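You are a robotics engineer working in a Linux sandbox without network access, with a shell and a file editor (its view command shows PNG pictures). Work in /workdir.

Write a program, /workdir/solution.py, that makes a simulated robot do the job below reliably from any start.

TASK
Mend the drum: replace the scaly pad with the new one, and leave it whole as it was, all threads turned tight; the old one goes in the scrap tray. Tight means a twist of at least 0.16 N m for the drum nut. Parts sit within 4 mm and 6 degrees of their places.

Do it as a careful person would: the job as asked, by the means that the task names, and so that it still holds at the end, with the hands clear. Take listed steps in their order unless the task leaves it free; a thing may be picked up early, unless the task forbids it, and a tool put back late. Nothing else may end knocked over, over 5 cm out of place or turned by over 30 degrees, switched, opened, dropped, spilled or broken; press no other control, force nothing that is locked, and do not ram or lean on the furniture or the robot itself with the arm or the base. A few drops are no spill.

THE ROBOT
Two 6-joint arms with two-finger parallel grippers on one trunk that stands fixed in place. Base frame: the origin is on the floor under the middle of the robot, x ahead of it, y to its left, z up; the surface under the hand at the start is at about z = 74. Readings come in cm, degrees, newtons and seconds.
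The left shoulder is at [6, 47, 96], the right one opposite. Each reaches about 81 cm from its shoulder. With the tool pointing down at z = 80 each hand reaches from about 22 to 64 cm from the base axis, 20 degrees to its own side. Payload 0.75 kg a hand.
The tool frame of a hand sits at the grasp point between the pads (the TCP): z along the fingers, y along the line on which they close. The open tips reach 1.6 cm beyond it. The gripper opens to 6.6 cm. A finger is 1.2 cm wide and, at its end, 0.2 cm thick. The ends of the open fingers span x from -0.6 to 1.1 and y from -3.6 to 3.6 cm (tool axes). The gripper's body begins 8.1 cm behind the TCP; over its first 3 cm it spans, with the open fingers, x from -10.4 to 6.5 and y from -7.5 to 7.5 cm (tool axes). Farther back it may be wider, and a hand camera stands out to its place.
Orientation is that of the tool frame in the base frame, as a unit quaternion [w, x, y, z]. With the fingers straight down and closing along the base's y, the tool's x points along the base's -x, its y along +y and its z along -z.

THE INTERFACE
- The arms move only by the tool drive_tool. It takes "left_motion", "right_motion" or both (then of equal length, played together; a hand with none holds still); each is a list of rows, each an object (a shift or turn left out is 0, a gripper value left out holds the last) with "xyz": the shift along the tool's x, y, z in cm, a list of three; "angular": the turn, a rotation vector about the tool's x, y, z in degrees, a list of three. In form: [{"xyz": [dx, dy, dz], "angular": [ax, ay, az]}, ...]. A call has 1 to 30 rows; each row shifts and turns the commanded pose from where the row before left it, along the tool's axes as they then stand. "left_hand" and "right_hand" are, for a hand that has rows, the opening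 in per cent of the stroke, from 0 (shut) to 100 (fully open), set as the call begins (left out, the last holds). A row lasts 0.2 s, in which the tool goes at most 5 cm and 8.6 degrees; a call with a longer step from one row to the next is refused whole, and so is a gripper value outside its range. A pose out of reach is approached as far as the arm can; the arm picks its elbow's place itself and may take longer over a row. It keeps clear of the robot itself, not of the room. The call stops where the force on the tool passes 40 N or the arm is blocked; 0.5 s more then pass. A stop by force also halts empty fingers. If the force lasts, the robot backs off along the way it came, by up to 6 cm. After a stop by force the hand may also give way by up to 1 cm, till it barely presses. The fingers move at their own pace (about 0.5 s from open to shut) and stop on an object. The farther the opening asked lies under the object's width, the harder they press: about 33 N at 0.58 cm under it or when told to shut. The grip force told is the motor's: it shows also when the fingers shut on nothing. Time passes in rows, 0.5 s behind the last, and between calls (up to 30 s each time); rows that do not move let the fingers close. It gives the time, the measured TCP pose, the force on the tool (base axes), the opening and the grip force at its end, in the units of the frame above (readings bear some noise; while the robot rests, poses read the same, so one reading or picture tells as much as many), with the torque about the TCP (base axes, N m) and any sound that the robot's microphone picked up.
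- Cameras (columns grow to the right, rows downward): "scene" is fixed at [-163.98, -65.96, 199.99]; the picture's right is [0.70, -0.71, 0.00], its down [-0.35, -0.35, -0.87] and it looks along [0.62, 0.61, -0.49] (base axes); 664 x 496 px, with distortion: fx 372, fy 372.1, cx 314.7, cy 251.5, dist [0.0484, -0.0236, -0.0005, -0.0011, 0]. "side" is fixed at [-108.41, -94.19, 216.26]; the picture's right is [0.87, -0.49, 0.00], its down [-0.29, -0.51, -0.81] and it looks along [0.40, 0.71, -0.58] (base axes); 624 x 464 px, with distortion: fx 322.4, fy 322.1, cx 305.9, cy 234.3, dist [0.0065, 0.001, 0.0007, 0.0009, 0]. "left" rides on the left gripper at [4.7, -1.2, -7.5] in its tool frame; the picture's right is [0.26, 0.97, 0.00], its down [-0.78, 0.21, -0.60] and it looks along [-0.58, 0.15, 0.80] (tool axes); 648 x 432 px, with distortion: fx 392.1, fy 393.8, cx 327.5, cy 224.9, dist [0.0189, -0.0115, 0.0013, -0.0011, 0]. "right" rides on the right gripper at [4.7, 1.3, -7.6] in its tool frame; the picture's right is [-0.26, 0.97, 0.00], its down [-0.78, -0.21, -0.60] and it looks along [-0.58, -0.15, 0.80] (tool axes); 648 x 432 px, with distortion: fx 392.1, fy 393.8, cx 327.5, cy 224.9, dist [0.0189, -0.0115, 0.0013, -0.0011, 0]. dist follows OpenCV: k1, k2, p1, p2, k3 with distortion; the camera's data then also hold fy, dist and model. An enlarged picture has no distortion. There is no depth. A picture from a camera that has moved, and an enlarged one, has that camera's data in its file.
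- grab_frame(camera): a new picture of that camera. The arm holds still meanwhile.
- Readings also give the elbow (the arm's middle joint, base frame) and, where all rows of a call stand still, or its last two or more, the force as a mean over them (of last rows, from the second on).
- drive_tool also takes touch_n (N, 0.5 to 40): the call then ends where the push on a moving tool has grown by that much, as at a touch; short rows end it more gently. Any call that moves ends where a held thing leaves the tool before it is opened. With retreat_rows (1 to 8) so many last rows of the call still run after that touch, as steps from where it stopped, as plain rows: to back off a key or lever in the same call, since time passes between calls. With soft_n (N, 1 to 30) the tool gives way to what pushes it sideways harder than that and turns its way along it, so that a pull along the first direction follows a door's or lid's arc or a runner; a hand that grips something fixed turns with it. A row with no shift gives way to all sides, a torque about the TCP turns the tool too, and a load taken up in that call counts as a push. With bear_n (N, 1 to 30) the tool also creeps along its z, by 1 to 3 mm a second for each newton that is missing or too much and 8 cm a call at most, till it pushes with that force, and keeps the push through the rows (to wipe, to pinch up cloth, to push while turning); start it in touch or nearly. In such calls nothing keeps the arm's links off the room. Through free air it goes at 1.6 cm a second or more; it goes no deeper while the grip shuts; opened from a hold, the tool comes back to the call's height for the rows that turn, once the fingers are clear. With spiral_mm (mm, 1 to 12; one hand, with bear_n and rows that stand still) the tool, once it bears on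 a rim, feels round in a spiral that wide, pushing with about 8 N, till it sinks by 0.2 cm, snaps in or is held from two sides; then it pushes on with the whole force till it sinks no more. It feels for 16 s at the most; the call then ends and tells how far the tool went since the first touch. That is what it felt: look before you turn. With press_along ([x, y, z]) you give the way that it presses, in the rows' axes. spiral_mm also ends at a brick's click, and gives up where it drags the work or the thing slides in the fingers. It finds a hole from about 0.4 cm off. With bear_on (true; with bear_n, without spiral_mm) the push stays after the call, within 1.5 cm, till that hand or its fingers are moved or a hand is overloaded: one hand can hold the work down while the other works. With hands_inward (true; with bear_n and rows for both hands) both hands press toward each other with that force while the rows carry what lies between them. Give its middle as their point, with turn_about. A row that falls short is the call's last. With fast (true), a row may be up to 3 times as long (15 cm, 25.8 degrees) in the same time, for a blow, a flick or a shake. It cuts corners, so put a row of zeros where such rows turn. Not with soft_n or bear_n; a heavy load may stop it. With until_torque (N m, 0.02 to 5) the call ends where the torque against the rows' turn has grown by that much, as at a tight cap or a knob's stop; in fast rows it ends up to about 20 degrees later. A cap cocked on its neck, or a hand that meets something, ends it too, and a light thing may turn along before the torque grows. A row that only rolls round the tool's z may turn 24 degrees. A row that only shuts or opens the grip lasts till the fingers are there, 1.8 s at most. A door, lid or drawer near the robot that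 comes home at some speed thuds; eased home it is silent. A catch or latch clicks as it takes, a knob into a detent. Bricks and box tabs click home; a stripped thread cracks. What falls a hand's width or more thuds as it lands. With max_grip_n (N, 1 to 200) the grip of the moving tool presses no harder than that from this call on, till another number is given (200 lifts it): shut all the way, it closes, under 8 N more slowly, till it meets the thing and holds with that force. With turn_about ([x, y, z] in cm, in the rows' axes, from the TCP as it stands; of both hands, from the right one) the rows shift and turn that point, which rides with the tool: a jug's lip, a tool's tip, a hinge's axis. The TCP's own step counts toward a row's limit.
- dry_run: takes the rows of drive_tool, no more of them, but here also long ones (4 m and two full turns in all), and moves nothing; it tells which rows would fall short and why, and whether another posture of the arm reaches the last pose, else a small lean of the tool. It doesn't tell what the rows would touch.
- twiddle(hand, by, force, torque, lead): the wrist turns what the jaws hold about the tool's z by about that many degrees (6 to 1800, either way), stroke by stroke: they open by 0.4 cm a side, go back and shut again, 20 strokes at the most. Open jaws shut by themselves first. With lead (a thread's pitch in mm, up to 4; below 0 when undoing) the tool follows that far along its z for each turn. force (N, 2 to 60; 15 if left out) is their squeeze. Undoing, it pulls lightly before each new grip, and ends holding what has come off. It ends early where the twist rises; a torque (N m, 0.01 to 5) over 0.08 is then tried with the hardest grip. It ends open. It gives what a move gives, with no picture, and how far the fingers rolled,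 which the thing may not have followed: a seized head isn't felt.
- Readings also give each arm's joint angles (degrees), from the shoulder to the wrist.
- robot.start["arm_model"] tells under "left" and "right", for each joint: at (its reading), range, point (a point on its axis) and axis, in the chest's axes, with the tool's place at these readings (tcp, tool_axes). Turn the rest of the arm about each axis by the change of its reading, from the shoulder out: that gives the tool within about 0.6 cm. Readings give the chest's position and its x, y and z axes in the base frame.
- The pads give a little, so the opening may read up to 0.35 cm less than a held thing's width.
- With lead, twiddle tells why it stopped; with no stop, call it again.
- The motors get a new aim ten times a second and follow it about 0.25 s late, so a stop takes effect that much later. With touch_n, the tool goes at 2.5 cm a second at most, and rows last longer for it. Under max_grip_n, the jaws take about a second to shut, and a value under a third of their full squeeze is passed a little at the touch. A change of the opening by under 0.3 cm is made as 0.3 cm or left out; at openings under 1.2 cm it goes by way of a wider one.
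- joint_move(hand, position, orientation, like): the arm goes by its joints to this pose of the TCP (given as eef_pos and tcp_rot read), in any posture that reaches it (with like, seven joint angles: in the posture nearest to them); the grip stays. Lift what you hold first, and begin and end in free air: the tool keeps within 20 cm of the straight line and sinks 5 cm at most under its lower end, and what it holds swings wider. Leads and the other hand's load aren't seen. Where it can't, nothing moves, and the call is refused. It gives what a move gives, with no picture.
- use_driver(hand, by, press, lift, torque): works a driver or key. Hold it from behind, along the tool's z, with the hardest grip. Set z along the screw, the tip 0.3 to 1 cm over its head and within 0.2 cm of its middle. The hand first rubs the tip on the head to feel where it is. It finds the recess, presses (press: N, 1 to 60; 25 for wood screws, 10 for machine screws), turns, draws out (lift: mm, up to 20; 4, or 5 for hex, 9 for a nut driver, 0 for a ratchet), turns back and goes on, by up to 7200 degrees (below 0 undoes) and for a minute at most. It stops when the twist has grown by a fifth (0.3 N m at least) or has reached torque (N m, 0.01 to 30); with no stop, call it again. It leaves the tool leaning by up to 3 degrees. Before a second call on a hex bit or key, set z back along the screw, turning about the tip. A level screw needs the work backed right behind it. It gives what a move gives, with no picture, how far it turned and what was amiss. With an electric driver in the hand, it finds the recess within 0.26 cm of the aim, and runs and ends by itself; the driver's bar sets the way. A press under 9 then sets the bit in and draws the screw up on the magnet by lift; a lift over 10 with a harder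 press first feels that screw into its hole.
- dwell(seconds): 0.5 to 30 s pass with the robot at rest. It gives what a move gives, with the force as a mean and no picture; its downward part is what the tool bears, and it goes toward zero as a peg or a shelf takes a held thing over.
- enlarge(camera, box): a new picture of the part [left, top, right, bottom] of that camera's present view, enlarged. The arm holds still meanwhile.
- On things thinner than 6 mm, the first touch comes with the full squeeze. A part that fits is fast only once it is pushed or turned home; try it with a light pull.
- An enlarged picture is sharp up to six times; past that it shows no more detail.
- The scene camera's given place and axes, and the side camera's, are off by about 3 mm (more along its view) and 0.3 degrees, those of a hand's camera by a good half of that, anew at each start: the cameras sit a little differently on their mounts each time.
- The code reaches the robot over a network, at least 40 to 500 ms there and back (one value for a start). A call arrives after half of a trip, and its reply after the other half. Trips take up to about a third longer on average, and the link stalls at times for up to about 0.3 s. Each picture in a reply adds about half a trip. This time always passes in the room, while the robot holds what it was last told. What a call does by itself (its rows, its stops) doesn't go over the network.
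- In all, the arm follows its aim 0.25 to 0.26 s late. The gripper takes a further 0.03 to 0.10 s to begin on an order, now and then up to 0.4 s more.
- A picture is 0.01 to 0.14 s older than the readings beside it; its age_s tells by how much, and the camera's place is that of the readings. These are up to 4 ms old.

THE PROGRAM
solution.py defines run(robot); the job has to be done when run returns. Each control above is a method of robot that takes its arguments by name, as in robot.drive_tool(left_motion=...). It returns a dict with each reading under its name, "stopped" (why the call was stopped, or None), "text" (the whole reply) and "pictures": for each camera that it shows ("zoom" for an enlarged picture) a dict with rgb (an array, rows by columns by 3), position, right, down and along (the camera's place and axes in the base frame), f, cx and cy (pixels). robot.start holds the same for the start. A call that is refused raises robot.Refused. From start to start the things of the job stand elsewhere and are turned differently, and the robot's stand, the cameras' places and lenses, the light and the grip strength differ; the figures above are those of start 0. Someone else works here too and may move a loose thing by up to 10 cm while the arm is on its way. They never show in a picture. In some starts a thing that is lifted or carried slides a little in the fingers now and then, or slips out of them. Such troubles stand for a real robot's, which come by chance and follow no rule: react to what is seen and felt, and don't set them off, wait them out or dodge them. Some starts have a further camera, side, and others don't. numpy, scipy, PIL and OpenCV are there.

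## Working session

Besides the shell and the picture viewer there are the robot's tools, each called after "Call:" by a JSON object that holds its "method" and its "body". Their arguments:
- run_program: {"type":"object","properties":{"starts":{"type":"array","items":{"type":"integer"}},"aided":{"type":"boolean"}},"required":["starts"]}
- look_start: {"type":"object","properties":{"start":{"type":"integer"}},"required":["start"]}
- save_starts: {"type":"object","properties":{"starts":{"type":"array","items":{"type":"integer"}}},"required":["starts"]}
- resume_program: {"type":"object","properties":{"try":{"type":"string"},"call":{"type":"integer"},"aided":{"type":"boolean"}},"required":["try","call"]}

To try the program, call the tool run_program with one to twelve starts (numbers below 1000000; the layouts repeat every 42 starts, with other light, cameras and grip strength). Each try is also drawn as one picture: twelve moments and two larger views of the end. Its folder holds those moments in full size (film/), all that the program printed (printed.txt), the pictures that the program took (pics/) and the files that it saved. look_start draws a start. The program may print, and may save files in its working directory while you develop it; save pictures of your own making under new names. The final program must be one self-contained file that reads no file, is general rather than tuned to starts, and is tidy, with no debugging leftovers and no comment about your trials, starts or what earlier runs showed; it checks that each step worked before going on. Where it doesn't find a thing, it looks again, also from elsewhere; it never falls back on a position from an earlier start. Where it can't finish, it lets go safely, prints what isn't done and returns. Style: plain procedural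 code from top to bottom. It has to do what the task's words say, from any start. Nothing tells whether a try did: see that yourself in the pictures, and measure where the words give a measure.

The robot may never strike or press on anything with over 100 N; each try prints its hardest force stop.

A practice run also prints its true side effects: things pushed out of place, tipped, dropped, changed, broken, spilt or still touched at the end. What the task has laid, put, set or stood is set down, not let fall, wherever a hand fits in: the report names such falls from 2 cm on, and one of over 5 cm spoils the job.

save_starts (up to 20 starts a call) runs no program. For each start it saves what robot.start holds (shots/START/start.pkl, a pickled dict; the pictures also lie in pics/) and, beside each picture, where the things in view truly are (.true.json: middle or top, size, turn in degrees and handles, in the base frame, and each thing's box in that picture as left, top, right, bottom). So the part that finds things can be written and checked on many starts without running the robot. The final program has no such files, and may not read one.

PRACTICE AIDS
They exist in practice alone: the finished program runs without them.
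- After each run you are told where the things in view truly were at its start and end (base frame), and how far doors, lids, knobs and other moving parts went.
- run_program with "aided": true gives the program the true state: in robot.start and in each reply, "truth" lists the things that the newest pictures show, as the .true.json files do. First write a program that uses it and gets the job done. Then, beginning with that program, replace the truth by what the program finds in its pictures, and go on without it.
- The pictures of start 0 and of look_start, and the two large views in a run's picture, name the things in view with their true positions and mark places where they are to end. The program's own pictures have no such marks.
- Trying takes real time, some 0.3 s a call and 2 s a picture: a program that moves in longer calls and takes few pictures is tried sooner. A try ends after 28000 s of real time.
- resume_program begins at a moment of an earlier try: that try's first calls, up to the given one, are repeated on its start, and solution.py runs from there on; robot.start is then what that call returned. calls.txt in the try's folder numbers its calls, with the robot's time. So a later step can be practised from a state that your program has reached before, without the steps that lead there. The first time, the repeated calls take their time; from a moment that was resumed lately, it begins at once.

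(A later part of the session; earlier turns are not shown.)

```bash
cd /workdir; cat exp2.py | tail -80; cat mk.sh; cat dev_tail.py
```

```text
TRACE_ENTER = ['calibrate', 'choose_places', 'seek', 'find_tray', 'nut_rise', 'see_on_axle', 'pinch', 'lift_off', 'set_down', 'pick_up', 'thread_on', 'put_on', 'hold_down', 'pull_bush', 'unscrew', 'tighten', 'press_home', 'pinch_pad', 'scrap_pad', 'fit_pad', 'hover', 'turn_tight', 'let_go', 'slide', 'park', 'mount', 'free_hand', 'hunt', 'examine', 'rescue', 'see_pad', 'raise_pad', 'stand_pad', 'slip_on', 'other_grip']
SEED, COUNT, CHOICE = 1, 2, ['old','new']
PLAN = []
_drive = drive
def drive(arm, rows, opening=None, **options):
    if not hasattr(link, 'rng'):
        link.rng = np.random.default_rng(int(link.robot.start['pictures']['scene']['rgb'].sum()) + SEED)
        PLAN.extend(link.rng.choice(CHOICE, COUNT, replace=False))
    for name in PLAN:
        part, phase = {'old': (OLD_PAD, 'stand_pad'), 'new': (PAD, 'slip_on'), 'bush': (BUSH, 'thread_on'), 'nut': (NUT, 'thread_on'), 'collar': (COLLAR, 'thread_on'), 'wheel': (WHEEL, 'thread_on'),
                       'bush1': (BUSH, 'set_down'), 'nut1': (NUT, 'set_down'), 'collar1': (COLLAR, 'set_down'), 'wheel1': (WHEEL, 'set_down')}[name]
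        if arm.holds and arm.holds.part is part and phase in STACK and len(rows) > 7 and held_foot(arm)[2] > 95 and abs(pose(arm)[1][2] @ rows[3]['xyz']) < 1:
            PLAN.remove(name); k = int(link.rng.integers(1, len(rows) - 1)); M, H = arm.name + '_motion', arm.name + '_hand'
            link.robot.drive_tool(**{M: rows[:k]}); link.robot.drive_tool(**{M: rows[k:k + 3], H: 55.})
            link.now = link.robot.drive_tool(**{M: [{}] * 4, H: 0., 'max_grip_n': 200})
            t = link.robot.truth.get(part.name, {})
            print('INJECT', name, '%d/%d' % (k, len(rows)), 'call', link.robot.n, t.get('centre'), t.get('tilt')); note('INJECT', name)
            rows = [{}]
            break
    return _drive(arm, rows, opening, **options)
#!/bin/bash
cd /workdir; cat src/[a-y]_*.py > sol.py; cat sol.py ${1:-exp.py} dev_tail.py > solution.py; python3 -m pyflakes sol.py 2>/dev/null; python3 -c "import ast;ast.parse(open('solution.py').read())"


# ======== development wrapper ========
import pickle, time, functools, os
np.set_printoptions(precision=2, suppress=True, linewidth=200)
class Log:
    def __init__(s, robot):
        s.robot = robot; s.n = 0; s.start = robot.start; s.Refused = robot.Refused; s.truth = {}
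        s.f = open('log.pkl', 'wb'); s.put(0, 'start', {}, robot.start)
    def put(s, n, name, k, r):
        d = dict(r)
        if 'pictures' in d:
            d['pictures'] = {c: dict(p, rgb=cv2.imencode('.png', p['rgb'])[1]) for c, p in d['pictures'].items()}
        if name in ('grab_frame', 'enlarge') and hasattr(link, 'arms'):
            d['arms'] = {a.name: dict(offset=a.offset, eye=getattr(a, 'eye', None), drum=a.drum, drum_axes=a.drum_axes, holds=a.holds and dict(vars(a.holds), part=a.holds.part.name)) for a in link.arms}
        d['where'] = list(STACK)
        pickle.dump((n, name, k, d), s.f); s.f.flush()
        for t in r.get('truth') or []: s.truth[t['name']] = t
    def __getattr__(s, name):
        f = getattr(s.robot, name)
        def g(**k):
            s.n += 1
            r = f(**k); s.put(s.n, name, k, r)
            ex = [l for l in r['text'].split('\n') if l.startswith(('heard', 'stopped')) or 'out of reach' in l]
            if ex: note('!!', [e[:170] for e in ex])
            return r
        return g
STACK = []
NOTES = open('notes.txt', 'w')
def short(x):
    if isinstance(x, SimpleNamespace):
        if hasattr(x, 'support'): return '<%s t%s seen %.2f sup %.2f>' % (x.p, np.round(np.degrees(x.rot[:2, 2]), 1), x.seen, x.support)
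        return getattr(x, 'name', '_')
    if isinstance(x, (list, tuple)): return '[' + ','.join(short(y) for y in x) + ']'
    if isinstance(x, np.ndarray) and x.size > 6: return 'M'
    if isinstance(x, (float, np.floating)): return '%.2f' % x
    return str(x)
def note(*a):
    NOTES.write('%4d %6.1f %s%s\n' % (link.robot.n, link.now['clock'], ' ' * len(STACK), ' '.join(x if isinstance(x, str) else short(x) if not isinstance(x, list) else str(x) for x in a))); NOTES.flush()
def trace(name, enter=False, after=None):
    f = globals()[name]
    @functools.wraps(f)
    def g(*a, **k):
        if enter: note('>', name, short(a))
        STACK.append(name); n0 = link.robot.n
        try: r = f(*a, **k)
        except Trouble as e:
            STACK.pop(); note('x', name, repr(e)); raise
        STACK.pop(); note(name, '' if enter else short(a), '->', short(r), '(%d)' % (link.robot.n - n0), after(r, *a) if after else '')
        return r
    globals()[name] = g
def tru(name):
    t = link.robot.truth.get(name)
    return '%s %s t%s' % (name, t['centre'], t['tilt']) if t else ''
def miss(r, arm, p, rot, *a):
    P, R = pose(arm); return 'miss %s %s' % (P - p, np.round(turn_vector(R @ rot.T), 1))
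for n in TRACE_ENTER:
    if n in globals(): trace(n, True)
trace('locate', after=lambda r, v, part, *a: tru(part.name)); trace('refit', after=lambda r, v, part, *a: tru(getattr(part, 'name', '')))
trace('roll', after=lambda r, arm, *a: 'j5 %.0f twist %.2f load %.1f %s' % (wound(arm), twist(arm), load(arm), pose(arm)[0])); trace('see_held', after=lambda r, arm, *a: '%s %s' % (arm.holds.p, np.round(np.degrees(arm.holds.rot[:2, 2]), 1)))
trace('locate_pad', after=lambda r, v, part, *a: tru(part.name)); trace('settle', after=miss); trace('travel', after=miss); trace('grip', after=lambda r, arm, *a: link.now[arm.name + '_grip_force'])
trace('dive', after=lambda r, arm, *a: '%s load %.1f' % (pose(arm)[0], load(arm))); trace('ease', after=lambda r, arm, *a: '%s load %.1f' % (pose(arm)[0], load(arm)))
trace('fit_offsets', after=lambda r, arms: ' '.join('%s %s' % (a.offset, a.drum) for a in arms) + ' maxres %.1f' % abs(r[6 * len(arms):]).max())
_run = globals().get('run'); _new_arm = new_arm
def new_arm(*a):
    arm = _new_arm(*a); link.arms = [x for x in getattr(link, 'arms', []) if x.name != arm.name] + [arm]; return arm
def run(robot):
    log = Log(robot); link.robot = log; link.now = robot.start; t = time.process_time()
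    try: (globals().get('experiment') or _run)(log)
    finally: print('calls', log.n, 'clock', link.now['clock'], 'cpu %.0f' % (time.process_time() - t))
```

Call:
{"method": "run_program", "body": {"starts": [26,35,39,38,33,37,36,10], "aided": true}}

```text
start 26: the program ran to its end; ended at 479 s after 308 calls; force stops 0; side effects: dr pad old was dropped, not set down; picture: runs/045_start26/film.png
truly, at the start (base frame, cm): new pad middle [46.8, 26.1, 81.2], turned 96.0 degrees; end wheel middle [46.5, 9.0, 90.0], turned -90.0 degrees; drum nut middle [46.5, 9.0, 93.1], turned -90.0 degrees; scaly pad middle [46.5, 9.0, 83.4], turned -90.0 degrees; scrap top [46.0, -17.5, 75.6], turned -90.0 degrees; drum cage middle [46.5, 9.0, 85.5], turned -90.0 degrees; drum kit board middle [42.0, 9.0, 75.5], turned -90.0 degrees; scrap tray middle [46.0, -17.5, 76.9], turned -90.0 degrees
truly, at the end (base frame, cm): new pad middle [46.8, 26.1, 81.2], turned 96.0 degrees; end wheel middle [48.1, 59.4, 75.4], turned -28.0 degrees; scaly pad middle [95.0, 37.4, 80.1], turned 44.0 degrees; scrap top [46.0, -17.5, 75.6], turned -90.0 degrees; drum cage middle [46.5, 9.0, 85.5], turned -90.0 degrees; scrap tray middle [46.0, -17.5, 76.9], turned -90.0 degrees
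INJECT old 3/14 call 284 [86.8, 29.6, 80.2] 90
Mishap: the scaly pad slipped out of the fingers
Mishap: the scaly pad was not found
Mishap: the scaly pad was not found
Mishap: the scaly pad was not found
Mishap: the scaly pad was not found
Stopped, as the scaly pad was not found.
Not done: put the scaly pad into the tray; fit the new pad; put back the end wheel; put back the thrust collar; put back the drum nut; tighten the drum nut; put back the axle bush
calls 308 clock 478.9 cpu 21

start 35: the program ran to its end; ended at 582 s after 314 calls; force stops 0; side effects: dr pad old was dropped, not set down; picture: runs/045_start35/film.png
truly, at the start (base frame, cm): new pad middle [33.9, 37.5, 81.2], turned 37.0 degrees; end wheel middle [36.5, 9.0, 90.0], turned -90.0 degrees; thrust collar middle [36.5, 9.0, 91.9], turned -90.0 degrees; drum nut middle [36.5, 9.0, 93.1], turned -90.0 degrees; scaly pad middle [36.5, 9.0, 83.4], turned -90.0 degrees; scrap top [36.0, -17.5, 75.6], turned -90.0 degrees; drum cage middle [36.5, 9.0, 85.5], turned -90.0 degrees; scrap tray middle [36.0, -17.5, 76.9], turned -90.0 degrees; drum kit board middle [32.0, 9.0, 75.5], turned -90.0 degrees
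truly, at the end (base frame, cm): new pad middle [33.9, 37.5, 81.2], turned 37.0 degrees; end wheel middle [48.1, 63.4, 75.4], turned -13.0 degrees; scaly pad middle [59.1, -1.1, 80.2], turned 173.0 degrees; scrap top [36.0, -17.5, 75.6], turned -90.0 degrees; scrap tray middle [36.0, -17.5, 76.9], turned -90.0 degrees; drum cage middle [36.5, 9.1, 85.5], turned -90.0 degrees; drum kit board middle [32.0, 9.0, 75.5], turned -90.0 degrees
INJECT old 7/14 call 282 [59.1, -1.1, 80.2] 90
Mishap: the scaly pad slipped out of the fingers
Mishap: the scaly pad lies where it cannot be gripped
Mishap: the scaly pad lies where it cannot be gripped
Mishap: the scaly pad lies where it cannot be gripped
Mishap: the scaly pad lies where it cannot be gripped
Stopped, as the scaly pad lies where it cannot be gripped.
Not done: put the scaly pad into the tray; fit the new pad; put back the end wheel; put back the thrust collar; put back the drum nut; tighten the drum nut; put back the axle bush
calls 314 clock 581.7 cpu 24

start 39: the program ran to its end; ended at 591 s after 373 calls; force stops 0; side effects: none; picture: runs/045_start39/film.png
truly, at the start (base frame, cm): new pad middle [37.9, 23.4, 81.2], turned 66.0 degrees; end wheel middle [36.5, 4.0, 90.0], turned -90.0 degrees; thrust collar middle [36.5, 4.0, 91.9], turned -90.0 degrees; drum nut middle [36.5, 4.0, 93.1], turned -90.0 degrees; axle bush middle [36.5, 4.0, 95.0], turned -90.0 degrees; scaly pad middle [36.5, 4.0, 83.4], turned -90.0 degrees; scrap top [36.0, -22.5, 75.6], turned -90.0 degrees; drum cage middle [36.5, 4.0, 85.5], turned -90.0 degrees; drum kit board middle [32.0, 4.0, 75.5], turned -90.0 degrees; scrap tray middle [36.0, -22.5, 76.9], turned -90.0 degrees
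truly, at the end (base frame, cm): new pad middle [36.0, 15.5, 82.5], turned -21.0 degrees; end wheel middle [48.7, 54.8, 75.4], turned -21.0 degrees; scaly pad middle [35.3, -23.6, 81.6], turned -79.0 degrees; scrap top [36.0, -22.5, 75.6], turned -90.0 degrees; drum cage middle [36.5, 4.0, 85.5], turned -90.0 degrees; drum leaflet middle [59.3, -30.4, 87.3], turned -90.0 degrees; scrap tray middle [36.0, -22.5, 76.9], turned -90.0 degrees; drum kit board middle [32.0, 4.0, 75.5], turned -90.0 degrees
INJECT old 12/14 call 287 [38.2, -19.4, 81.6] 0
Mishap: the scaly pad slipped out of the fingers
INJECT new 8/10 call 349 [36.0, 15.5, 82.5] 104
Mishap: the new pad slipped out of the fingers
Mishap: the new pad lies where it cannot be gripped
Mishap: the new pad lies where it cannot be gripped
Mishap: the new pad lies where it cannot be gripped
Mishap: the new pad lies where it cannot be gripped
Stopped, as the new pad lies where it cannot be gripped.
Not done: fit the new pad; put back the end wheel; put back the thrust collar; put back the drum nut; tighten the drum nut; put back the axle bush
calls 373 clock 591.3 cpu 30

start 38: the program ran to its end; ended at 1225 s after 930 calls; force stops 0; side effects: none; picture: runs/045_start38/film.png
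truly, at the start (base frame, cm): new pad middle [36.5, 14.0, 81.2], turned -132.0 degrees; end wheel middle [36.5, -6.0, 90.0], turned -90.0 degrees; drum nut middle [36.5, -6.0, 93.1], turned -90.0 degrees; axle bush middle [36.5, -6.0, 95.0], turned -90.0 degrees; scaly pad middle [36.5, -6.0, 83.4], turned -90.0 degrees; scrap top [36.0, -32.5, 75.6], turned -90.0 degrees; drum cage middle [36.5, -6.0, 85.5], turned -90.0 degrees; scrap tray middle [36.0, -32.5, 76.9], turned -90.0 degrees; drum kit board middle [32.0, -6.0, 75.5], turned -90.0 degrees; drum leaflet middle [68.3, -33.5, 87.3], turned -104.0 degrees
truly, at the end (base frame, cm): new pad middle [36.5, -5.9, 83.4], turned 134.0 degrees; end wheel middle [36.5, -5.9, 90.0], turned -92.0 degrees; thrust collar middle [36.5, -6.0, 91.9], turned -125.0 degrees; drum nut middle [36.5, -6.0, 93.1], turned 39.0 degrees; axle bush middle [36.5, -6.0, 95.0], turned -89.0 degrees; scaly pad middle [36.1, -33.9, 81.6], turned -39.0 degrees; scrap top [36.0, -32.5, 75.6], turned -90.0 degrees; scrap tray middle [36.0, -32.5, 76.9], turned -90.0 degrees; drum leaflet middle [68.3, -33.5, 87.3], turned -104.0 degrees; drum cage middle [36.5, -6.0, 85.5], turned -92.0 degrees
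INJECT old 9/14 call 287 [40.5, -35.7, 83.2] 72
Mishap: the scaly pad slipped out of the fingers
INJECT new 7/11 call 354 [39.0, 10.4, 81.3] 90
Mishap: the new pad slipped out of the fingers
The drum is mended.
calls 930 clock 1225.4 cpu 56

start 33: the program ran to its end; ended at 1227 s after 777 calls; force stops 0; side effects: none; picture: runs/045_start33/film.png
truly, at the start (base frame, cm): new pad middle [36.3, 15.1, 81.2], turned 105.0 degrees; end wheel middle [36.5, -6.0, 90.0], turned -90.0 degrees; thrust collar middle [36.5, -6.0, 91.9], turned -90.0 degrees; drum nut middle [36.5, -6.0, 93.1], turned -90.0 degrees; axle bush middle [36.5, -6.0, 95.0], turned -90.0 degrees; scaly pad middle [36.5, -6.0, 83.4], turned -90.0 degrees; scrap top [36.0, -32.5, 75.6], turned -90.0 degrees; drum cage middle [36.5, -6.0, 85.5], turned -90.0 degrees; drum kit board middle [32.0, -6.0, 75.5], turned -90.0 degrees; scrap tray middle [36.0, -32.5, 76.9], turned -90.0 degrees
truly, at the end (base frame, cm): new pad middle [36.5, -6.1, 83.4], turned 21.0 degrees; end wheel middle [36.6, -6.0, 90.0], turned -95.0 degrees; drum nut middle [36.5, -6.0, 93.1], turned 15.0 degrees; scaly pad middle [36.2, -32.6, 81.6], turned -31.0 degrees; scrap top [36.0, -32.5, 75.6], turned -90.0 degrees; scrap tray middle [36.0, -32.5, 76.9], turned -90.0 degrees; drum leaflet middle [66.4, -29.9, 87.3], turned -80.0 degrees; drum cage middle [36.5, -6.0, 85.5], turned -92.0 degrees
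Mishap: the scaly pad slipped out of the fingers
INJECT old 10/12 call 314 [36.8, -29.4, 81.6] 0
Mishap: the scaly pad slipped out of the fingers
INJECT new 7/11 call 375 [42.0, 6.5, 81.3] 90
Mishap: the new pad slipped out of the fingers
The drum is mended.
calls 777 clock 1226.4 cpu 34

start 37: the program ran to its end; ended at 1007 s after 784 calls; force stops 0; side effects: none; picture: runs/045_start37/film.png
truly, at the start (base frame, cm): new pad middle [51.4, 28.7, 81.2], turned -165.0 degrees; end wheel middle [41.5, 4.0, 90.0], turned -90.0 degrees; drum nut middle [41.5, 4.0, 93.1], turned -90.0 degrees; axle bush middle [41.5, 4.0, 95.0], turned -90.0 degrees; scaly pad middle [41.5, 4.0, 83.4], turned -90.0 degrees; scrap top [41.0, -22.5, 75.6], turned -90.0 degrees; drum cage middle [41.5, 4.0, 85.5], turned -90.0 degrees; drum kit board middle [37.0, 4.0, 75.5], turned -90.0 degrees; scrap tray middle [41.0, -22.5, 76.9], turned -90.0 degrees
truly, at the end (base frame, cm): new pad middle [41.4, 3.9, 83.4], turned 170.0 degrees; end wheel middle [41.5, 4.0, 90.0], turned -83.0 degrees; thrust collar middle [41.5, 4.0, 91.9], turned -62.0 degrees; drum nut middle [41.5, 4.0, 93.1], turned 26.0 degrees; axle bush middle [41.5, 4.0, 95.0], turned -92.0 degrees; scaly pad middle [41.1, -23.1, 81.6], turned -9.0 degrees; scrap top [41.0, -22.5, 75.6], turned -90.0 degrees; scrap tray middle [41.0, -22.5, 76.9], turned -90.0 degrees
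INJECT old 8/14 call 299 [44.6, -9.0, 83.4] 29
Mishap: the scaly pad slipped out of the fingers
INJECT new 7/14 call 357 [49.5, 17.3, 81.2] 0
Mishap: the new pad slipped out of the fingers
The drum is mended.
calls 784 clock 1006.5 cpu 24

start 36: the program ran to its end; ended at 505 s after 338 calls; force stops 0; side effects: dr pad old was dropped, not set down; picture: runs/045_start36/film.png
truly, at the start (base frame, cm): new pad middle [37.0, 29.6, 81.2], turned 82.0 degrees; end wheel middle [36.5, -1.0, 90.0], turned -90.0 degrees; drum nut middle [36.5, -1.0, 93.1], turned -90.0 degrees; scaly pad middle [36.5, -1.0, 83.4], turned -90.0 degrees; scrap top [36.0, -27.5, 75.6], turned -90.0 degrees; drum cage middle [36.5, -1.0, 85.5], turned -90.0 degrees; drum kit board middle [32.0, -1.0, 75.5], turned -90.0 degrees; scrap tray middle [36.0, -27.5, 76.9], turned -90.0 degrees
truly, at the end (base frame, cm): new pad middle [37.0, 29.6, 81.2], turned 82.0 degrees; end wheel middle [45.8, -54.9, 75.4], turned -160.0 degrees; thrust collar middle [36.4, -46.5, 74.5], turned -168.0 degrees; drum nut middle [33.9, -60.2, 74.7], turned -63.0 degrees; axle bush middle [33.1, -52.2, 74.9], turned -157.0 degrees; scaly pad middle [56.6, -9.2, 80.1], turned -1.0 degrees; scrap top [36.0, -27.5, 75.6], turned -90.0 degrees; scrap tray middle [36.0, -27.5, 76.9], turned -90.0 degrees; drum cage middle [36.5, -1.0, 85.5], turned -88.0 degrees
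INJECT old 2/14 call 296 [56.6, -9.2, 80.1] 90
Mishap: the scaly pad slipped out of the fingers
Mishap: the scaly pad lies where it cannot be gripped
Mishap: the scaly pad lies where it cannot be gripped
Mishap: the scaly pad lies where it cannot be gripped
Mishap: the scaly pad lies where it cannot be gripped
Stopped, as the scaly pad lies where it cannot be gripped.
Not done: put the scaly pad into the tray; fit the new pad; put back the end wheel; put back the thrust collar; put back the drum nut; tighten the drum nut; put back the axle bush
calls 338 clock 504.6 cpu 43

start 10: the program ran to its end; ended at 469 s after 322 calls; force stops 0; side effects: dr pad old was dropped, not set down; picture: runs/045_start10/film.png
truly, at the start (base frame, cm): new pad middle [38.6, 21.9, 81.2], turned 40.0 degrees; end wheel middle [41.5, 4.0, 90.0], turned -90.0 degrees; scaly pad middle [41.5, 4.0, 83.4], turned -90.0 degrees; scrap top [41.0, -22.5, 75.6], turned -90.0 degrees; drum cage middle [41.5, 4.0, 85.5], turned -90.0 degrees; drum kit board middle [37.0, 4.0, 75.5], turned -90.0 degrees; scrap tray middle [41.0, -22.5, 76.9], turned -90.0 degrees
truly, at the end (base frame, cm): new pad middle [38.6, 21.9, 81.2], turned 40.0 degrees; end wheel middle [49.5, 57.1, 75.4], turned -22.0 degrees; scaly pad middle [44.6, -9.5, 83.6], turned -84.0 degrees; scrap top [41.0, -22.5, 75.6], turned -90.0 degrees; scrap tray middle [41.0, -22.5, 76.9], turned -90.0 degrees; drum cage middle [41.5, 4.0, 85.5], turned -91.0 degrees; drum leaflet middle [65.5, -29.4, 87.3], turned -87.0 degrees
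INJECT old 9/14 call 290 [44.6, -9.5, 83.6] 36
Mishap: the scaly pad slipped out of the fingers
Mishap: the scaly pad lies where it cannot be gripped
Mishap: the scaly pad lies where it cannot be gripped
Mishap: the scaly pad lies where it cannot be gripped
Mishap: the scaly pad lies where it cannot be gripped
Stopped, as the scaly pad lies where it cannot be gripped.
Not done: put the scaly pad into the tray; fit the new pad; put back the end wheel; put back the thrust collar; put back the drum nut; tighten the drum nut; put back the axle bush
calls 322 clock 469.4 cpu 13
```

```bash
cd /workdir; cat src/a_head.py src/b_arm.py
```

```text
"""Mend the drum: take off bush, nut, collar and wheel, change the pad, and build it up again.

Lengths are in cm, angles in degrees. The arms read their joints some degrees wrong, so each
arm is first calibrated on the drum's wheel, and every part is measured by a hand camera right
before it is gripped or put in place.
"""
from types import SimpleNamespace

import cv2
import numpy as np
from scipy.ndimage import gaussian_filter1d
from scipy.optimize import least_squares
from scipy.spatial.transform import Rotation

UP = np.array([0., 0., 1.])
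UPRIGHT = np.eye(3)
TABLE = 74.0
BOARD = TABLE + 1.2
CAGE_TOP = TABLE + 13.2
PIN_TOP = TABLE + 21.6
CARRY = TABLE + 28
PAD_CARRY = PIN_TOP + 4.5
STAND = (19.5, TABLE + 15.5)
STROKE = 6.6
PITCH = 10
PINCH = np.array([.25, 0, 1.2])
TOUCH = 2.2
THREAD = .125
NUT_RUN = .8
TIGHT = .17

# Parts as stacks of cylinders (radius, from, to), measured from their foot. "rings" are further
# edges (x, y, radius, height), "face" is the round face to search for (radius, height), "tint"
# is ln(red/green), ln(blue/green), and "seat" is the foot's height on the drum.
HOLES = [(2.6 * np.cos(a), 2.6 * np.sin(a), .79, 1.2) for a in np.radians(np.arange(0, 360, 60))]
WHEEL = SimpleNamespace(name='end wheel', solids=[(6.8, .8, 1.2), (1.2, 1.2, 2.8)], rings=HOLES + [(0, 0, 1.2, 2.8)],
                        face=(6.8, 1.2), bore=3.5, tint=(-.14, .08), seat=TABLE + 14.6, width=2.25, pinch=2.1, mouth=.8, catch=.3)
COLLAR = SimpleNamespace(name='thrust collar', solids=[(1.1, 0, 1.)], rings=[(0, 0, 1.1, 1.), (0, 0, .55, 1.)],
                         face=(1.1, 1.), bore=.5, tint=(.85, -.36), seat=TABLE + 17.4, width=2.05, pinch=.75, mouth=0, catch=.25)
NUT = SimpleNamespace(name='drum nut', solids=[(.8, 0, .3), (1.47, .3, 1.4)],
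                      rings=[(0, 0, 1.47, 1.4), (0, 0, .43, 1.4), (0, 0, .8, 0)],
                      face=(1.47, 1.4), bore=.45, tint=(.25, -.87), seat=TABLE + 18.4, width=2.78, pinch=.85, mouth=0, catch=.17)
BUSH = SimpleNamespace(name='axle bush', solids=[(.85, 0, 1.73)], rings=[(0, 0, .85, 1.73)],
                       face=(.85, 1.73), bore=0, tint=(.03, -.08), seat=TABLE + 20.05, width=1.6, pinch=1., mouth=0, catch=.14)
PAD = SimpleNamespace(name='new pad', solids=[(6.2, .2, 11.8)], rings=[(0, 0, 6.2, 11.8), (0, 0, 4.27, 11.8)],
                      face=(6.2, 11.8), bore=4.4, tint=(-.42, .18), seat=TABLE + 3.4)
OLD_PAD = SimpleNamespace(**dict(vars(PAD), name='scaly pad', tint=(.1, -.28)))
ORDER = [WHEEL, COLLAR, NUT, BUSH]
TRAY_TINT = (.97, -.13)
TABLE_TINT = (-.07, -.02)

# How far a part may be from where it is expected: three shifts and three turns, as fit() takes them.
UNKNOWN = (3, 3, 2, 5, 5, 10)
ON_TABLE = (1, 1, .3, 1, 1, 10)
ON_DRUM = (1, 1, .5, 2, 2, 10)
IN_HAND = (.3, .08, .2, .15, .15, 10)
ON_AXLE = (.05, .08, .3, .3, .3, 10)
COCKED = (4, 4, 4, 20, 20, 10)

# The order in which places round about an aim are tried.
ROUND_ABOUT = np.array([(x, y, 0) for x, y in (
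    (0, 0), (1, 0), (-1, 0), (0, 1), (0, -1), (0, 0), (2, 0), (-2, 0), (1.4, 1.2), (-1.4, -1.2),
    (1.4, -1.2), (-1.4, 1.2), (0, 2), (0, -2), (3, 0), (-3, 0))])

# Shares of a fitted outline that must lie on edges.
FAIR, GOOD = .55, .8

# The camera's place and the edges of the open fingers (outer edge, tip, inner edge) on the right hand.
MOUNT = np.array([4.7, 1.25, -7.55])
FINGERS = np.array([[[1.081, -4.433, 0], [.885, -3.267, 1.551], [-.138, -3.267, 1.551], [-1.381, -3.741, -1]],
                    [[1.137, 4.249, 0], [.919, 3.289, 1.552], [-.127, 3.278, 1.551], [-1.478, 3.692, -1]]])

# Points on the outside of a hand, in its tool frame: fingers, rail, camera, motor and wrist.
HAND = np.array([(x, side * y, z) for side in (-1, 1) for x, y, z in (
    (.4, 2.5, 1), (.4, 3.5, -3), (2, 7.5, -8), (-2, 7.5, -8), (6.5, 3, -7), (-6, 4, -9.5), (-10.4, 4, -9.5),
    (-10.4, 0, -9.5), (4, 3, -14), (0, 4, -14))])

# How far each joint trails its command, held back by friction.
SLACK = np.array([.3, .7, .5, .15, .05, .3])
JOINTS = [0, 1, 3, 4, 5, 6]

link = SimpleNamespace(robot=None, now=None, heard='')


class Trouble(Exception):
    """A step did not work."""


class OutOfReach(Trouble):
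    """The arm fell short of a pose without meeting anything."""


# ---------------------------------------------------------------- kinematics

def turn(vector):
    return cv2.Rodrigues(np.radians(np.asarray(vector, float)))[0]


def turn_vector(matrix):
    return Rotation.from_matrix(matrix).as_rotvec(degrees=True)


def heading(angle):
    return np.array([np.cos(np.radians(angle)), np.sin(np.radians(angle)), 0])


def at_height(point, z):
    return np.array([point[0], point[1], z], float)


def new_arm(name, start):
    model = start['arm_model'][name]
    chest = np.array(start['chest position'], float)
    axes = np.array(model['axis'], float)[JOINTS]
    points = np.array(model['point'], float)[JOINTS] + chest
    arm = SimpleNamespace(
        name=name, side=1 if name == 'left' else -1, at=np.array(model['at'], float)[JOINTS],
        limits=np.array(model['range'], float)[JOINTS], axes=axes / np.linalg.norm(axes, axis=1)[:, None],
        points=points, shoulder=points[1], tcp=np.array(model['tcp']) + chest,
        frame=Rotation.from_matrix(np.array(model['tool_axes']).T).as_matrix(),
        offset=np.zeros(6), lag=np.zeros(6), sightings=[], drum=None, drum_axes=UPRIGHT, holds=None)
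    return arm


def forward(arm, q):
    """Tool position, tool axes and Jacobian (per degree) at the joint angles q."""
    rot, shift, axes, points = np.eye(3), np.zeros(3), [], []
    for axis, point, angle in zip(arm.axes, arm.points, q - arm.at):
        axes.append(rot @ axis)
        points.append(rot @ point + shift)
        step = turn(axis * angle)
        shift = shift + rot @ (point - step @ point)
        rot = rot @ step
    p = rot @ arm.tcp + shift
    return p, rot @ arm.frame, np.vstack([np.radians(np.cross(axes, p - np.array(points)).T), np.array(axes).T])


def read_pose(arm):
    w, x, y, z = link.now[arm.name + '_tcp_rot']
    return np.array(link.now[arm.name + '_eef_pos'], float), Rotation.from_quat([x, y, z, w]).as_matrix()


def joints(arm):
    """The joint readings, refined by the more finely given tool position."""
    q = np.array(link.now[arm.name + '_joint angles'], float)[JOINTS]
    p, rot = read_pose(arm)
    p0, rot0, jacobian = forward(arm, q)
    weight = np.array([100, 100, 100, 24, 24, 24.])
    miss = np.r_[p - p0, turn_vector(rot @ rot0.T)]
    return q + np.linalg.lstsq(np.vstack([jacobian * weight[:, None], 28 * np.eye(6)]),
                               np.r_[miss * weight, np.zeros(6)], rcond=None)[0]


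def pose(arm):
    """Where the tool truly is, as far as the calibration tells."""
    return forward(arm, joints(arm) + arm.offset)[:2]


def held_foot(arm):
    p, rot = pose(arm)
    return p + rot @ arm.holds.p


def inverse(arm, p, rot, q):
    """Joint readings, near q, at which the tool truly has the given pose."""
    for _ in range(60):
        p0, rot0, jacobian = forward(arm, q + arm.offset)
        miss = np.r_[p - p0, turn_vector(rot @ rot0.T)]
        if np.abs(miss).max() < 1e-3:
            break
        step = np.linalg.solve(jacobian.T @ jacobian + 1e-5 * np.eye(6), jacobian.T @ miss)
        q = np.clip(q + step * min(1, 15 / np.abs(step).max()), arm.limits[:, 0] + 3, arm.limits[:, 1] - 3)
    return q


def bearing(arm, point):
    return np.degrees(np.arctan2(point[1] - arm.shoulder[1], point[0] - arm.shoulder[0]))


def pointing(yaw, pitch):
    """Tool axes for fingers that point down, raised by pitch toward the direction yaw."""
    return turn([0, 0, yaw]) @ turn([0, -pitch, 0]) @ np.diag([-1., 1., -1.])


def stretch(arm, p, rot):
    """Distance from the shoulder to the wrist."""
    return np.linalg.norm(p - 20 * rot[:, 2] - arm.shoulder)


# ---------------------------------------------------------------- motion

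def drive(arm, rows, opening=None, **options):
    """Play the rows. False if the arm was stopped or fell short."""
    if opening is not None:
        options[arm.name + '_hand'] = float(np.clip(100 * opening / STROKE, 0, 100))
    for first in range(0, len(rows), 30):
        try:
            link.now = link.robot.drive_tool(**{arm.name + '_motion': rows[first:first + 30]}, **options)
        except link.robot.Refused as refusal:
            raise Trouble('a move was refused: %s' % refusal)
        text, stopped = link.now['text'], link.now['stopped']
        link.heard += ''.join(line for line in text.splitlines() if line.startswith('heard'))
        if stopped:
            arm.lag = np.zeros(6)
        if arm.holds and (link.now[arm.name + '_opening'] < arm.holds.least or 'left the tool' in (stopped or '')):
            part = arm.holds.part
            part.place, part.axes, part.fallen, arm.holds = held_foot(arm), UPRIGHT, True, None
            raise Trouble('the %s slipped out of the fingers' % part.name)
        if stopped or 'out of reach' in text:
            return False
    return True


def rows_between(arm, q0, q1, step):
    """Rows that lead on a straight line from the pose at q0 to the pose at q1."""
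    (p0, rot, _), (p1, rot1, _) = forward(arm, q0), forward(arm, q1)
    twist = turn_vector(rot.T @ rot1)
    count = int(max(1, np.ceil(np.linalg.norm(p1 - p0) / step), np.ceil(np.linalg.norm(twist) / min(8.4, 5 * step))))
    rows = []
    for _ in range(count):
        rows.append({'xyz': (rot.T @ (p1 - p0) / count).tolist(), 'angular': (twist / count).tolist()})
        rot = rot @ turn(twist / count)
    return rows


def path(arm, q, p, rot, step):
    """Joint readings along the straight way from the pose at q to the given pose."""
    p0, rot0, _ = forward(arm, q + arm.offset)
    twist = turn_vector(rot @ rot0.T)
    count = int(max(1, np.ceil(np.linalg.norm(p - p0) / step), np.ceil(np.linalg.norm(twist) / 7)))
    way = [q]
    for share in np.arange(1, count + 1) / count:
        way.append(inverse(arm, p0 + share * (p - p0), turn(share * twist) @ rot0, way[-1]))
    return way[1:]


def can_go(arm, poses):
    """Whether the arm gets through these poses within its joints' ranges and with its wrist bent."""
    if not all(24 < stretch(arm, p, rot) < 57.5 for p, rot in poses):
        return False
    q = joints(arm)
    for p, rot in poses:
        way = np.array(path(arm, q, p, rot, 3.))
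        if (way < arm.limits[:, 0] + 6).any() or (way > arm.limits[:, 1] - 6).any() or way[:, 4].min() < 8:
            return False
        q = way[-1]
    return True


def travel(arm, p, rot, step=3., **options):
    """One straight move, with the joints' lag allowed for; it ends within some millimetres."""
    q, rows = joints(arm), []
    for after in path(arm, q, p, rot, step):
        lag = np.clip(arm.lag + 6 * (after - q), -SLACK, SLACK)
        rows += rows_between(arm, q + arm.lag, after + lag, 1.6 * step)
        q, arm.lag = after, lag
    return drive(arm, rows, **options)


def nudge(arm, change, first=np.zeros(6), **options):
    """Change the joints' commands a little, the part "first" ahead of the rest, and keep track of their lag."""
    q = joints(arm)
    rows = rows_between(arm, q, q + first, 1.6) if np.abs(first).max() > .25 else []
    rows += rows_between(arm, q + first * bool(rows), q + change, .6)
    done = drive(arm, rows + [{}], **options)
    moved = joints(arm) - q
    if done:
        arm.lag = np.where(np.abs(moved) > .15, SLACK * np.sign(moved), np.clip(arm.lag + change - moved, -SLACK, SLACK))
    return done, moved


def settle(arm, p, rot, across=.05, along=.12, tries=14, **options):
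    """Bring the tool to a nearby pose, moving as few joints as will do. False if it didn't get there."""
    weight = np.array([50, 50, 20, 1.7, 1.7, 1.7])
    for attempt in range(tries + 1):
        p0, rot0, jacobian = forward(arm, joints(arm) + arm.offset)
        miss = np.r_[p - p0, turn_vector(rot @ rot0.T)]
        if np.hypot(*miss[:2]) < across and abs(miss[2]) < along and np.linalg.norm(miss[3:]) < 1.3:
            return True
        if attempt == tries:
            break
        best = np.inf
        for choice in np.ndindex(2, 2, 2, 2):
            used = np.flatnonzero(choice[:3] + (1, 1) + choice[3:])
            system = np.vstack([jacobian[:, used] * weight[:, None], .3 * np.eye(len(used))])
            wish = np.r_[miss * weight, np.zeros(len(used))]
            x = np.linalg.lstsq(system, wish, rcond=None)[0]
            cost = ((system @ x - wish) ** 2).sum() + .7 * len(used)
            if cost < best:
                best, need = cost, np.zeros(6)
                need[used] = x
        take_up = np.where(need != 0, .9 * SLACK * np.sign(need) - arm.lag, -.3 * arm.lag)
        done, moved = nudge(arm, .9 * need + take_up, take_up, **options)
        if not done:
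            break
        stuck = (np.abs(need) > .1) & (np.abs(moved) < .1)
        arm.lag -= stuck * np.sign(need) * SLACK * .25
    return False


def grip(arm, opening, force=200):
    drive(arm, [{}] * 3, opening, max_grip_n=force)
    return link.now[arm.name + '_opening']


def load(arm):
    """The torque (N m) with which the shoulder's lifting joint is pushed up."""
    column = forward(arm, joints(arm))[2][:, 1]
    wrench = np.r_[np.degrees(link.now[arm.name + '_ft_force']) / 100, link.now[arm.name + '_wrist_torque']]
    return column @ wrench * np.sign(column[2])


def heave(arm, angle):
    """Raise (or lower) the arm by its lifting joint alone, which keeps the tool from straying sideways."""
    change = np.zeros(6)
    change[1] = angle * np.sign(forward(arm, joints(arm))[2][2, 1])
    return nudge(arm, change)[0]


def dive(arm, depth, limit=TOUCH):
    """Sink in small steps. True if the tool got that deep, False if it met something before."""
    bottom = pose(arm)[0][2] - depth
    for _ in range(30):
        if not heave(arm, -.3) or load(arm) > limit:
            break
        if pose(arm)[0][2] < bottom:
            return True
    return False


def ease(arm, rise=0.):
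    """Take the pressure off whatever the tool bears on, and rise by so much."""
    top = pose(arm)[0][2] + rise
    for _ in range(20):
        if load(arm) < .3 * TOUCH and (not rise or pose(arm)[0][2] > top):
            break
        heave(arm, .5)


def reach(arm, p, rot, step=3., **options):
    """Travel to a pose; it is trouble if the arm doesn't get there."""
    for _ in range(2):
        travel(arm, p, rot, step, **options)
        there, axes = pose(arm)
        if np.linalg.norm(there - p) < 1.6 and np.linalg.norm(turn_vector(axes @ rot.T)) < 7:
            return
        if link.now['stopped']:
            raise Trouble('the %s arm was stopped on its way to %s' % (arm.name, np.round(p)))
    raise OutOfReach('the %s arm could not get to %s' % (arm.name, np.round(p)))


def go_over(arm, p, rot, **options):
    """Go to a pose by way of a height that clears the drum."""
    here, axes = pose(arm)
    far = np.linalg.norm((p - here)[:2]) > 12
    height = max(CARRY if far else min(here[2], p[2]), p[2] if p[2] < CARRY else CARRY)
    if here[2] < height - 1.5:
        reach(arm, at_height(here, height), axes)
    if p[2] < height - 1.5:
        reach(arm, at_height(p, height), rot)
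    reach(arm, p, rot, **options)


def rest(arm):
    yaw = -20 * arm.side
    go_over(arm, at_height(arm.shoulder + 32 * heading(yaw), TABLE + 36), pointing(yaw, 0), opening=STROKE)
```

```bash
cd /workdir; cat src/g_fallen.py src/j_job.py
```

```text
# ---------------------------------------------------------------- parts that have fallen

def length(part):
    return part.solids[-1][2]


def blobs(view, part, centre, radius):
    """Places on the level plane through centre where something of the part's size and colour stands out."""
    size = part.face[0]
    places, colours, free = plan(view, centre, radius + 3 * size, size / 5)
    inner = cv2.GaussianBlur(colours, (0, 0), 3)
    contrast = np.log((inner + 4) / (cv2.medianBlur(np.uint8(colours), 27) + 4.))
    contrast = contrast.min(2) if part is BUSH else np.linalg.norm(contrast - contrast.mean(2, keepdims=True), axis=2)
    score = contrast * np.exp(-.5 * ((tint(inner) - part.tint) ** 2).sum(2) / .3 ** 2)
    score *= free & (np.linalg.norm(places - centre, axis=2) < radius)
    peaks = (score == cv2.dilate(score, np.ones((11, 11)))) & (score > max(.03, .4 * score.max()))
    return places[peaks][np.argsort(-score[peaks])[:3]]


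def right_way_round(views, fits):
    """The bush is a cap. Turn the first fit end for end if the dark hole doesn't show at its foot."""
    holes, facings = [0], []
    for view, found in zip(views, fits):
        ray = view.eye - found.p
        facings.append(found.rot[:, 2] @ ray / np.linalg.norm(ray))
        size = 2 * int(.4 * view.focal[0] / np.linalg.norm(ray)) + 1
        shade = 2 * np.log(cv2.GaussianBlur(view.image.mean(2), (0, 0), 1.5) + 4)
        dips = cv2.morphologyEx(shade, cv2.MORPH_BLACKHAT, cv2.getStructuringElement(cv2.MORPH_ELLIPSE, (size, size)))
        end = project(view, found.p + length(BUSH) * found.rot[:, 2] * (facings[-1] > 0))
        holes.append((abs(facings[-1]) > .2) * sample(dips, end + size / 12 * ROUND_ABOUT[None, :, :2]).max())
    found = fits[0]
    if (max(holes) > .5) == (max(facings, key=abs) > 0):
        found.p, found.rot = found.p + length(BUSH) * found.rot[:, 2], found.rot @ turn([180, 0, 0])
    return found


def examine(arm, part, middle, floors):
    """Look at a blob enlarged, from three sides. Gives the part's foot and axes, or None if it isn't that."""
    views = []
    for swing in (0, -35, 35):
        views.append(zoom(arm, view_from(arm, middle, 0, 41, swing), middle, 6))
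        seen = blobs(views[-1], part, middle, 2.5)
        if not len(seen):
            return None
        middle = views[-1].blob = seen[0]
    half = length(part) / 2
    ways = [(UPRIGHT, half)] + [(turn([180, 0, 0]), half)] * (part is not COLLAR)
    ways += [(turn([0, 0, yaw]) @ turn([0, 90, 0]), part.face[0]) for yaw in range(0, 360, 30)]
    best, most = None, 0
    for floor in floors:
        for rot, height in ways:
            fits = []
            for view in views:
                centre = view.eye + (view.blob - view.eye) * (floor + height - view.eye[2]) / (view.blob - view.eye)[2]
                fits.append(fit([view], part, centre - half * rot[:, 2], rot, ON_TABLE, (20, 14, 9, 6, 4, 3, 2)))
                rot = fits[-1].rot
            merit = sum(found.merit for found in fits)
            if merit > most and np.ptp([found.p for found in fits], axis=0).max() < 1.5:
                best, most = fits, merit
    return best and (right_way_round(views, best) if part is BUSH else best[0])


def in_reach(arm, place, margin):
    return np.linalg.norm((place - arm.shoulder)[:2]) < 60 + margin and STAND[0] - margin < place[0] < 60 + margin


def hunt(arm, part):
    """Search ever farther round the place where a part was last, and first on the wheel if that was near."""
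    if part is WHEEL:
        return search(arm, part, at_height(part.place, TABLE), 13)
    areas = [(arm.drum, 7.5, [WHEEL.seat + WHEEL.face[1]])] if off_axle(arm, part.place) < 12 else []
    areas += [(part.place + 11 * shift, 16, [TABLE, BOARD]) for shift in ROUND_ABOUT[np.r_[0:5, 8:12, 6:8, 12:14]]]
    tried = []
    for place, radius, floors in areas:
        gaze = at_height(place, floors[0] + 1)
        if not in_reach(arm, gaze, 5):
            continue
        for middle in blobs(view_from(arm, gaze, -10, 40), part, gaze, radius):
            if in_reach(arm, middle, 1) and all(np.linalg.norm(middle - other) > 1 for other in tried):
                tried.append(middle)
                found = examine(arm, part, middle, floors)
                if found:
                    return found
    raise Trouble('the %s was not found' % part.name)


def grasps(arm, point, axis):
    """Ways to take a part that has this axis, those first that tip it farthest toward upright: the
    hand's heading, and its pitch at taking and at leaving."""
    if abs(axis[2]) < .5:
        top = np.degrees(np.arctan2(axis[1], axis[0]))
        raising, lowering, by_ends, tips = [top], [top + 180], [top + 90, top - 90], (70, 55)
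    else:
        raising = lowering = [bearing(arm, point) + side * swing for swing in (90, 60, 120, 30, 0, 150) for side in (1, -1)]
        by_ends, tips = [], [88] if axis[2] < 0 else []
    ways = []
    for tip in tips:
        ways += [(yaw, 46 - tip, 46) for yaw in raising] + [(yaw, tip - 42, -42) for yaw in lowering]
    for yaws in (raising + lowering, by_ends):
        ways += [(yaw, pitch, pitch) for pitch in (0, 25, -20, 40, -35) for yaw in yaws]
    return ways


def rescue_route(arm, part, point, axis):
    """The hand's poses down to a part that is to be gripped at point, and down to its free place."""
    start = pose(arm)
    above = part.home + 11 * UP, pointing(bearing(arm, part.home), 0)
    height = part.pinch if axis[2] > .5 else part.face[0]
    for yaw, first, last in grasps(arm, point, axis):
        take = pointing(yaw, first)
        p, back = point - take @ PINCH, -take[:, 2]
        to_part = [start, (at_height(p + 7 * back, start[0][2]), take), (p + 7 * back, take), (p + 2.5 * back, take), (p, take)]
        if min(clearance(arm, *step) for step in to_part) < 1:
            continue
        for side in (90, -90):
            leave = pointing(bearing(arm, part.home) + side, last)
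            to_home = [above, (above[0], leave), (part.home + (height + 1.5) * UP - leave @ PINCH, leave)]
            if can_go(arm, to_part + to_part[::-1] + to_home) and clearance(arm, *to_home[-1]) > 1:
                return to_part, to_home
    raise Trouble('the %s lies where it cannot be gripped' % part.name)


def rescue(arm, part, found):
    """Bring a part that lies askew or in a tight spot to a free place, and tip it toward upright on the way."""
    height = part.pinch if found.rot[2, 2] > .5 else length(part) / 2 - .15 * (found.rot[2, 2] < -.5)
    point = found.p + height * found.rot[:, 2]
    choose_places(arm, [part], 8)
    crowded = min(np.linalg.norm((point - other)[:2]) for other in (arm.drum, PAD.place, OLD_PAD.place)) < 20
    above = at_height(point, PIN_TOP + 4 if crowded else TABLE + 13)
    for pitch in sorted(range(-40, 61, 5), key=abs):
        rot = pointing(bearing(arm, point), pitch)
        if 27 < stretch(arm, above, rot) < 56:
            break
    go_over(arm, above, rot, opening=part.width + 2)
    to_part, to_home = rescue_route(arm, part, point, found.rot[:, 2])
    for p, rot in to_part[1:-1]:
        reach(arm, p, rot, 1.5)
    view = look(arm)
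    found = refit(blurred(view), part, found.p, found.rot, ON_TABLE, .5 * ROUND_ABOUT[1:14])
    if found:
        found = refit(view, part, found.p, found.rot, ON_TABLE, []) or found
        settle(arm, found.p + height * found.rot[:, 2] - rot @ PINCH, rot, .1, .12, 8)
        close_on(arm, part, found.p, width=length(part) if abs(rot[:, 1] @ found.rot[:, 2]) > .7 else None)
    for p, rot in to_part[2::-1]:
        reach(arm, p, rot, 1.5)
    if found:
        go_over(arm, *to_home[0])
        for p, rot in to_home[1:]:
            reach(arm, p, rot, 1.5)
        dive(arm, 3.)
        let_go(arm)
        for p, rot in to_home[1::-1]:
            reach(arm, p, rot, 1.5)


# ---------------------------------------------------------------- the job

def fetch(arm, part):
    """Get a part into the hand, from the axle or from wherever else it is."""
    wheel = off_axle(arm, part.place) < 4 and see_on_axle(arm, part)
    if not wheel:
        pick_up(arm, part)
        return
    part.fallen = False
    if part is BUSH:
        pull_bush(arm)
        return
    if part is NUT:
        unscrew(arm)
    foot = on_axle(arm, part.seat + NUT_RUN * (part is NUT))
    hover(arm, part, foot, working(arm, foot))
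    pinch(arm, part, foot, wheel.rot, working(arm, foot))
    lift_off(arm)


def park(arm, part):
    """Take a part off the drum and stand it on the table."""
    choose_places(arm, ORDER[:ORDER.index(part) + 1])
    fetch(arm, part)
    set_down(arm)


def mount(arm, part):
    """Put a part back on the drum."""
    fetch(arm, part)
    link.heard = ''
    put_on(arm, part.seat + NUT_RUN * (part is NUT))
    if part is BUSH:
        press_home(arm)
    let_go(arm)
    if not see_on_axle(arm, part):
        part.fallen = True
        raise Trouble('the %s is not on its seat' % part.name)


def free_hand(arm):
    """Put down what the hand still holds, and rise clear."""
    if arm.holds and arm.holds.part in ORDER:
        foot = held_foot(arm)
        if off_axle(arm, foot) < 1 and foot[2] < PIN_TOP - arm.holds.part.mouth - .5:
            let_go(arm)
        else:
            go_up(arm, 3)
            set_down(arm)
    elif arm.holds and off_axle(arm, held_foot(arm)) < 3 and held_foot(arm)[2] < CAGE_TOP:
        leave_pad(arm)
    elif arm.holds:
        raise_pad(arm)
        stand_pad(arm)
    if link.now[arm.name + '_opening'] > .3:
        grip(arm, link.now[arm.name + '_opening'] + 1)
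    p, rot = pose(arm)
    travel(arm, at_height(p, max(p[2], CARRY)), rot, 2.)


def recover(arm):
    for _ in range(2):
        try:
            return free_hand(arm)
        except Trouble as trouble:
            print('Mishap:', trouble)


def persist(step, arm, *parts):
    """Do a step. Where it goes wrong, free the hand and begin it anew from what is then seen."""
    for tries_left in range(4, -1, -1):
        try:
            return step(arm, *parts)
        except Trouble as trouble:
            print('Mishap:', trouble)
            recover(arm)
            if not tries_left:
                raise


def survey(arm):
    """Calibrate an arm on the drum. The left one also finds the new pad."""
    calibrate([arm, arm.mate], arm)
    if arm.name == 'left':
        PAD.place = PAD.home = search(arm, PAD, at_height(arm.drum + [0, 25, 0], BOARD), 22).p
    rest(arm)


def prepare(left, right):
    """Get both arms ready. Gives the one that is nearer to the drum."""
    for arm in (left, right):
        persist(find_fingers, arm)
    for arm in (left, right):
        persist(rest, arm)
    for arm in (left, right):
        persist(survey, arm)
    worker = min((left, right), key=lambda arm: np.linalg.norm(arm.drum - arm.shoulder))
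    for part in ORDER + [OLD_PAD]:
        part.place = on_axle(worker, part.seat)
    return worker


def steps(left, right, worker):
    """The job in its order: words for each step, the function that does it, the arm, and the part."""
    job = [('take off the ' + part.name, park, worker, part) for part in ORDER[::-1]]
    job += [('put the scaly pad into the tray', scrap_pad, right), ('fit the new pad', fit_pad, left)]
    for part in ORDER:
        job.append(('put back the ' + part.name, mount, worker, part))
        if part is NUT:
            job.append(('tighten the drum nut', tighten, worker))
    return job


def run(robot):
    link.robot, link.now = robot, robot.start
    left, right = new_arm('left', robot.start), new_arm('right', robot.start)
    left.mate, right.mate = right, left
    for part in ORDER + [PAD, OLD_PAD]:
        part.fallen, part.missed, part.home, part.axes = False, False, None, UPRIGHT
    job = steps(left, right, None)
    try:
        job = steps(left, right, prepare(left, right))
        while job:
            _, step, arm, *parts = job[0]
            persist(step, arm, *parts)
            job.pop(0)
            if not job or job[0][2] is not arm:
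                persist(rest, arm)
    except Trouble as trouble:
        print('Stopped, as %s.' % trouble)
        for arm in (left, right):
            recover(arm)
    print('Not done: ' + '; '.join(words for words, *_ in job) if job else 'The drum is mended.')
```

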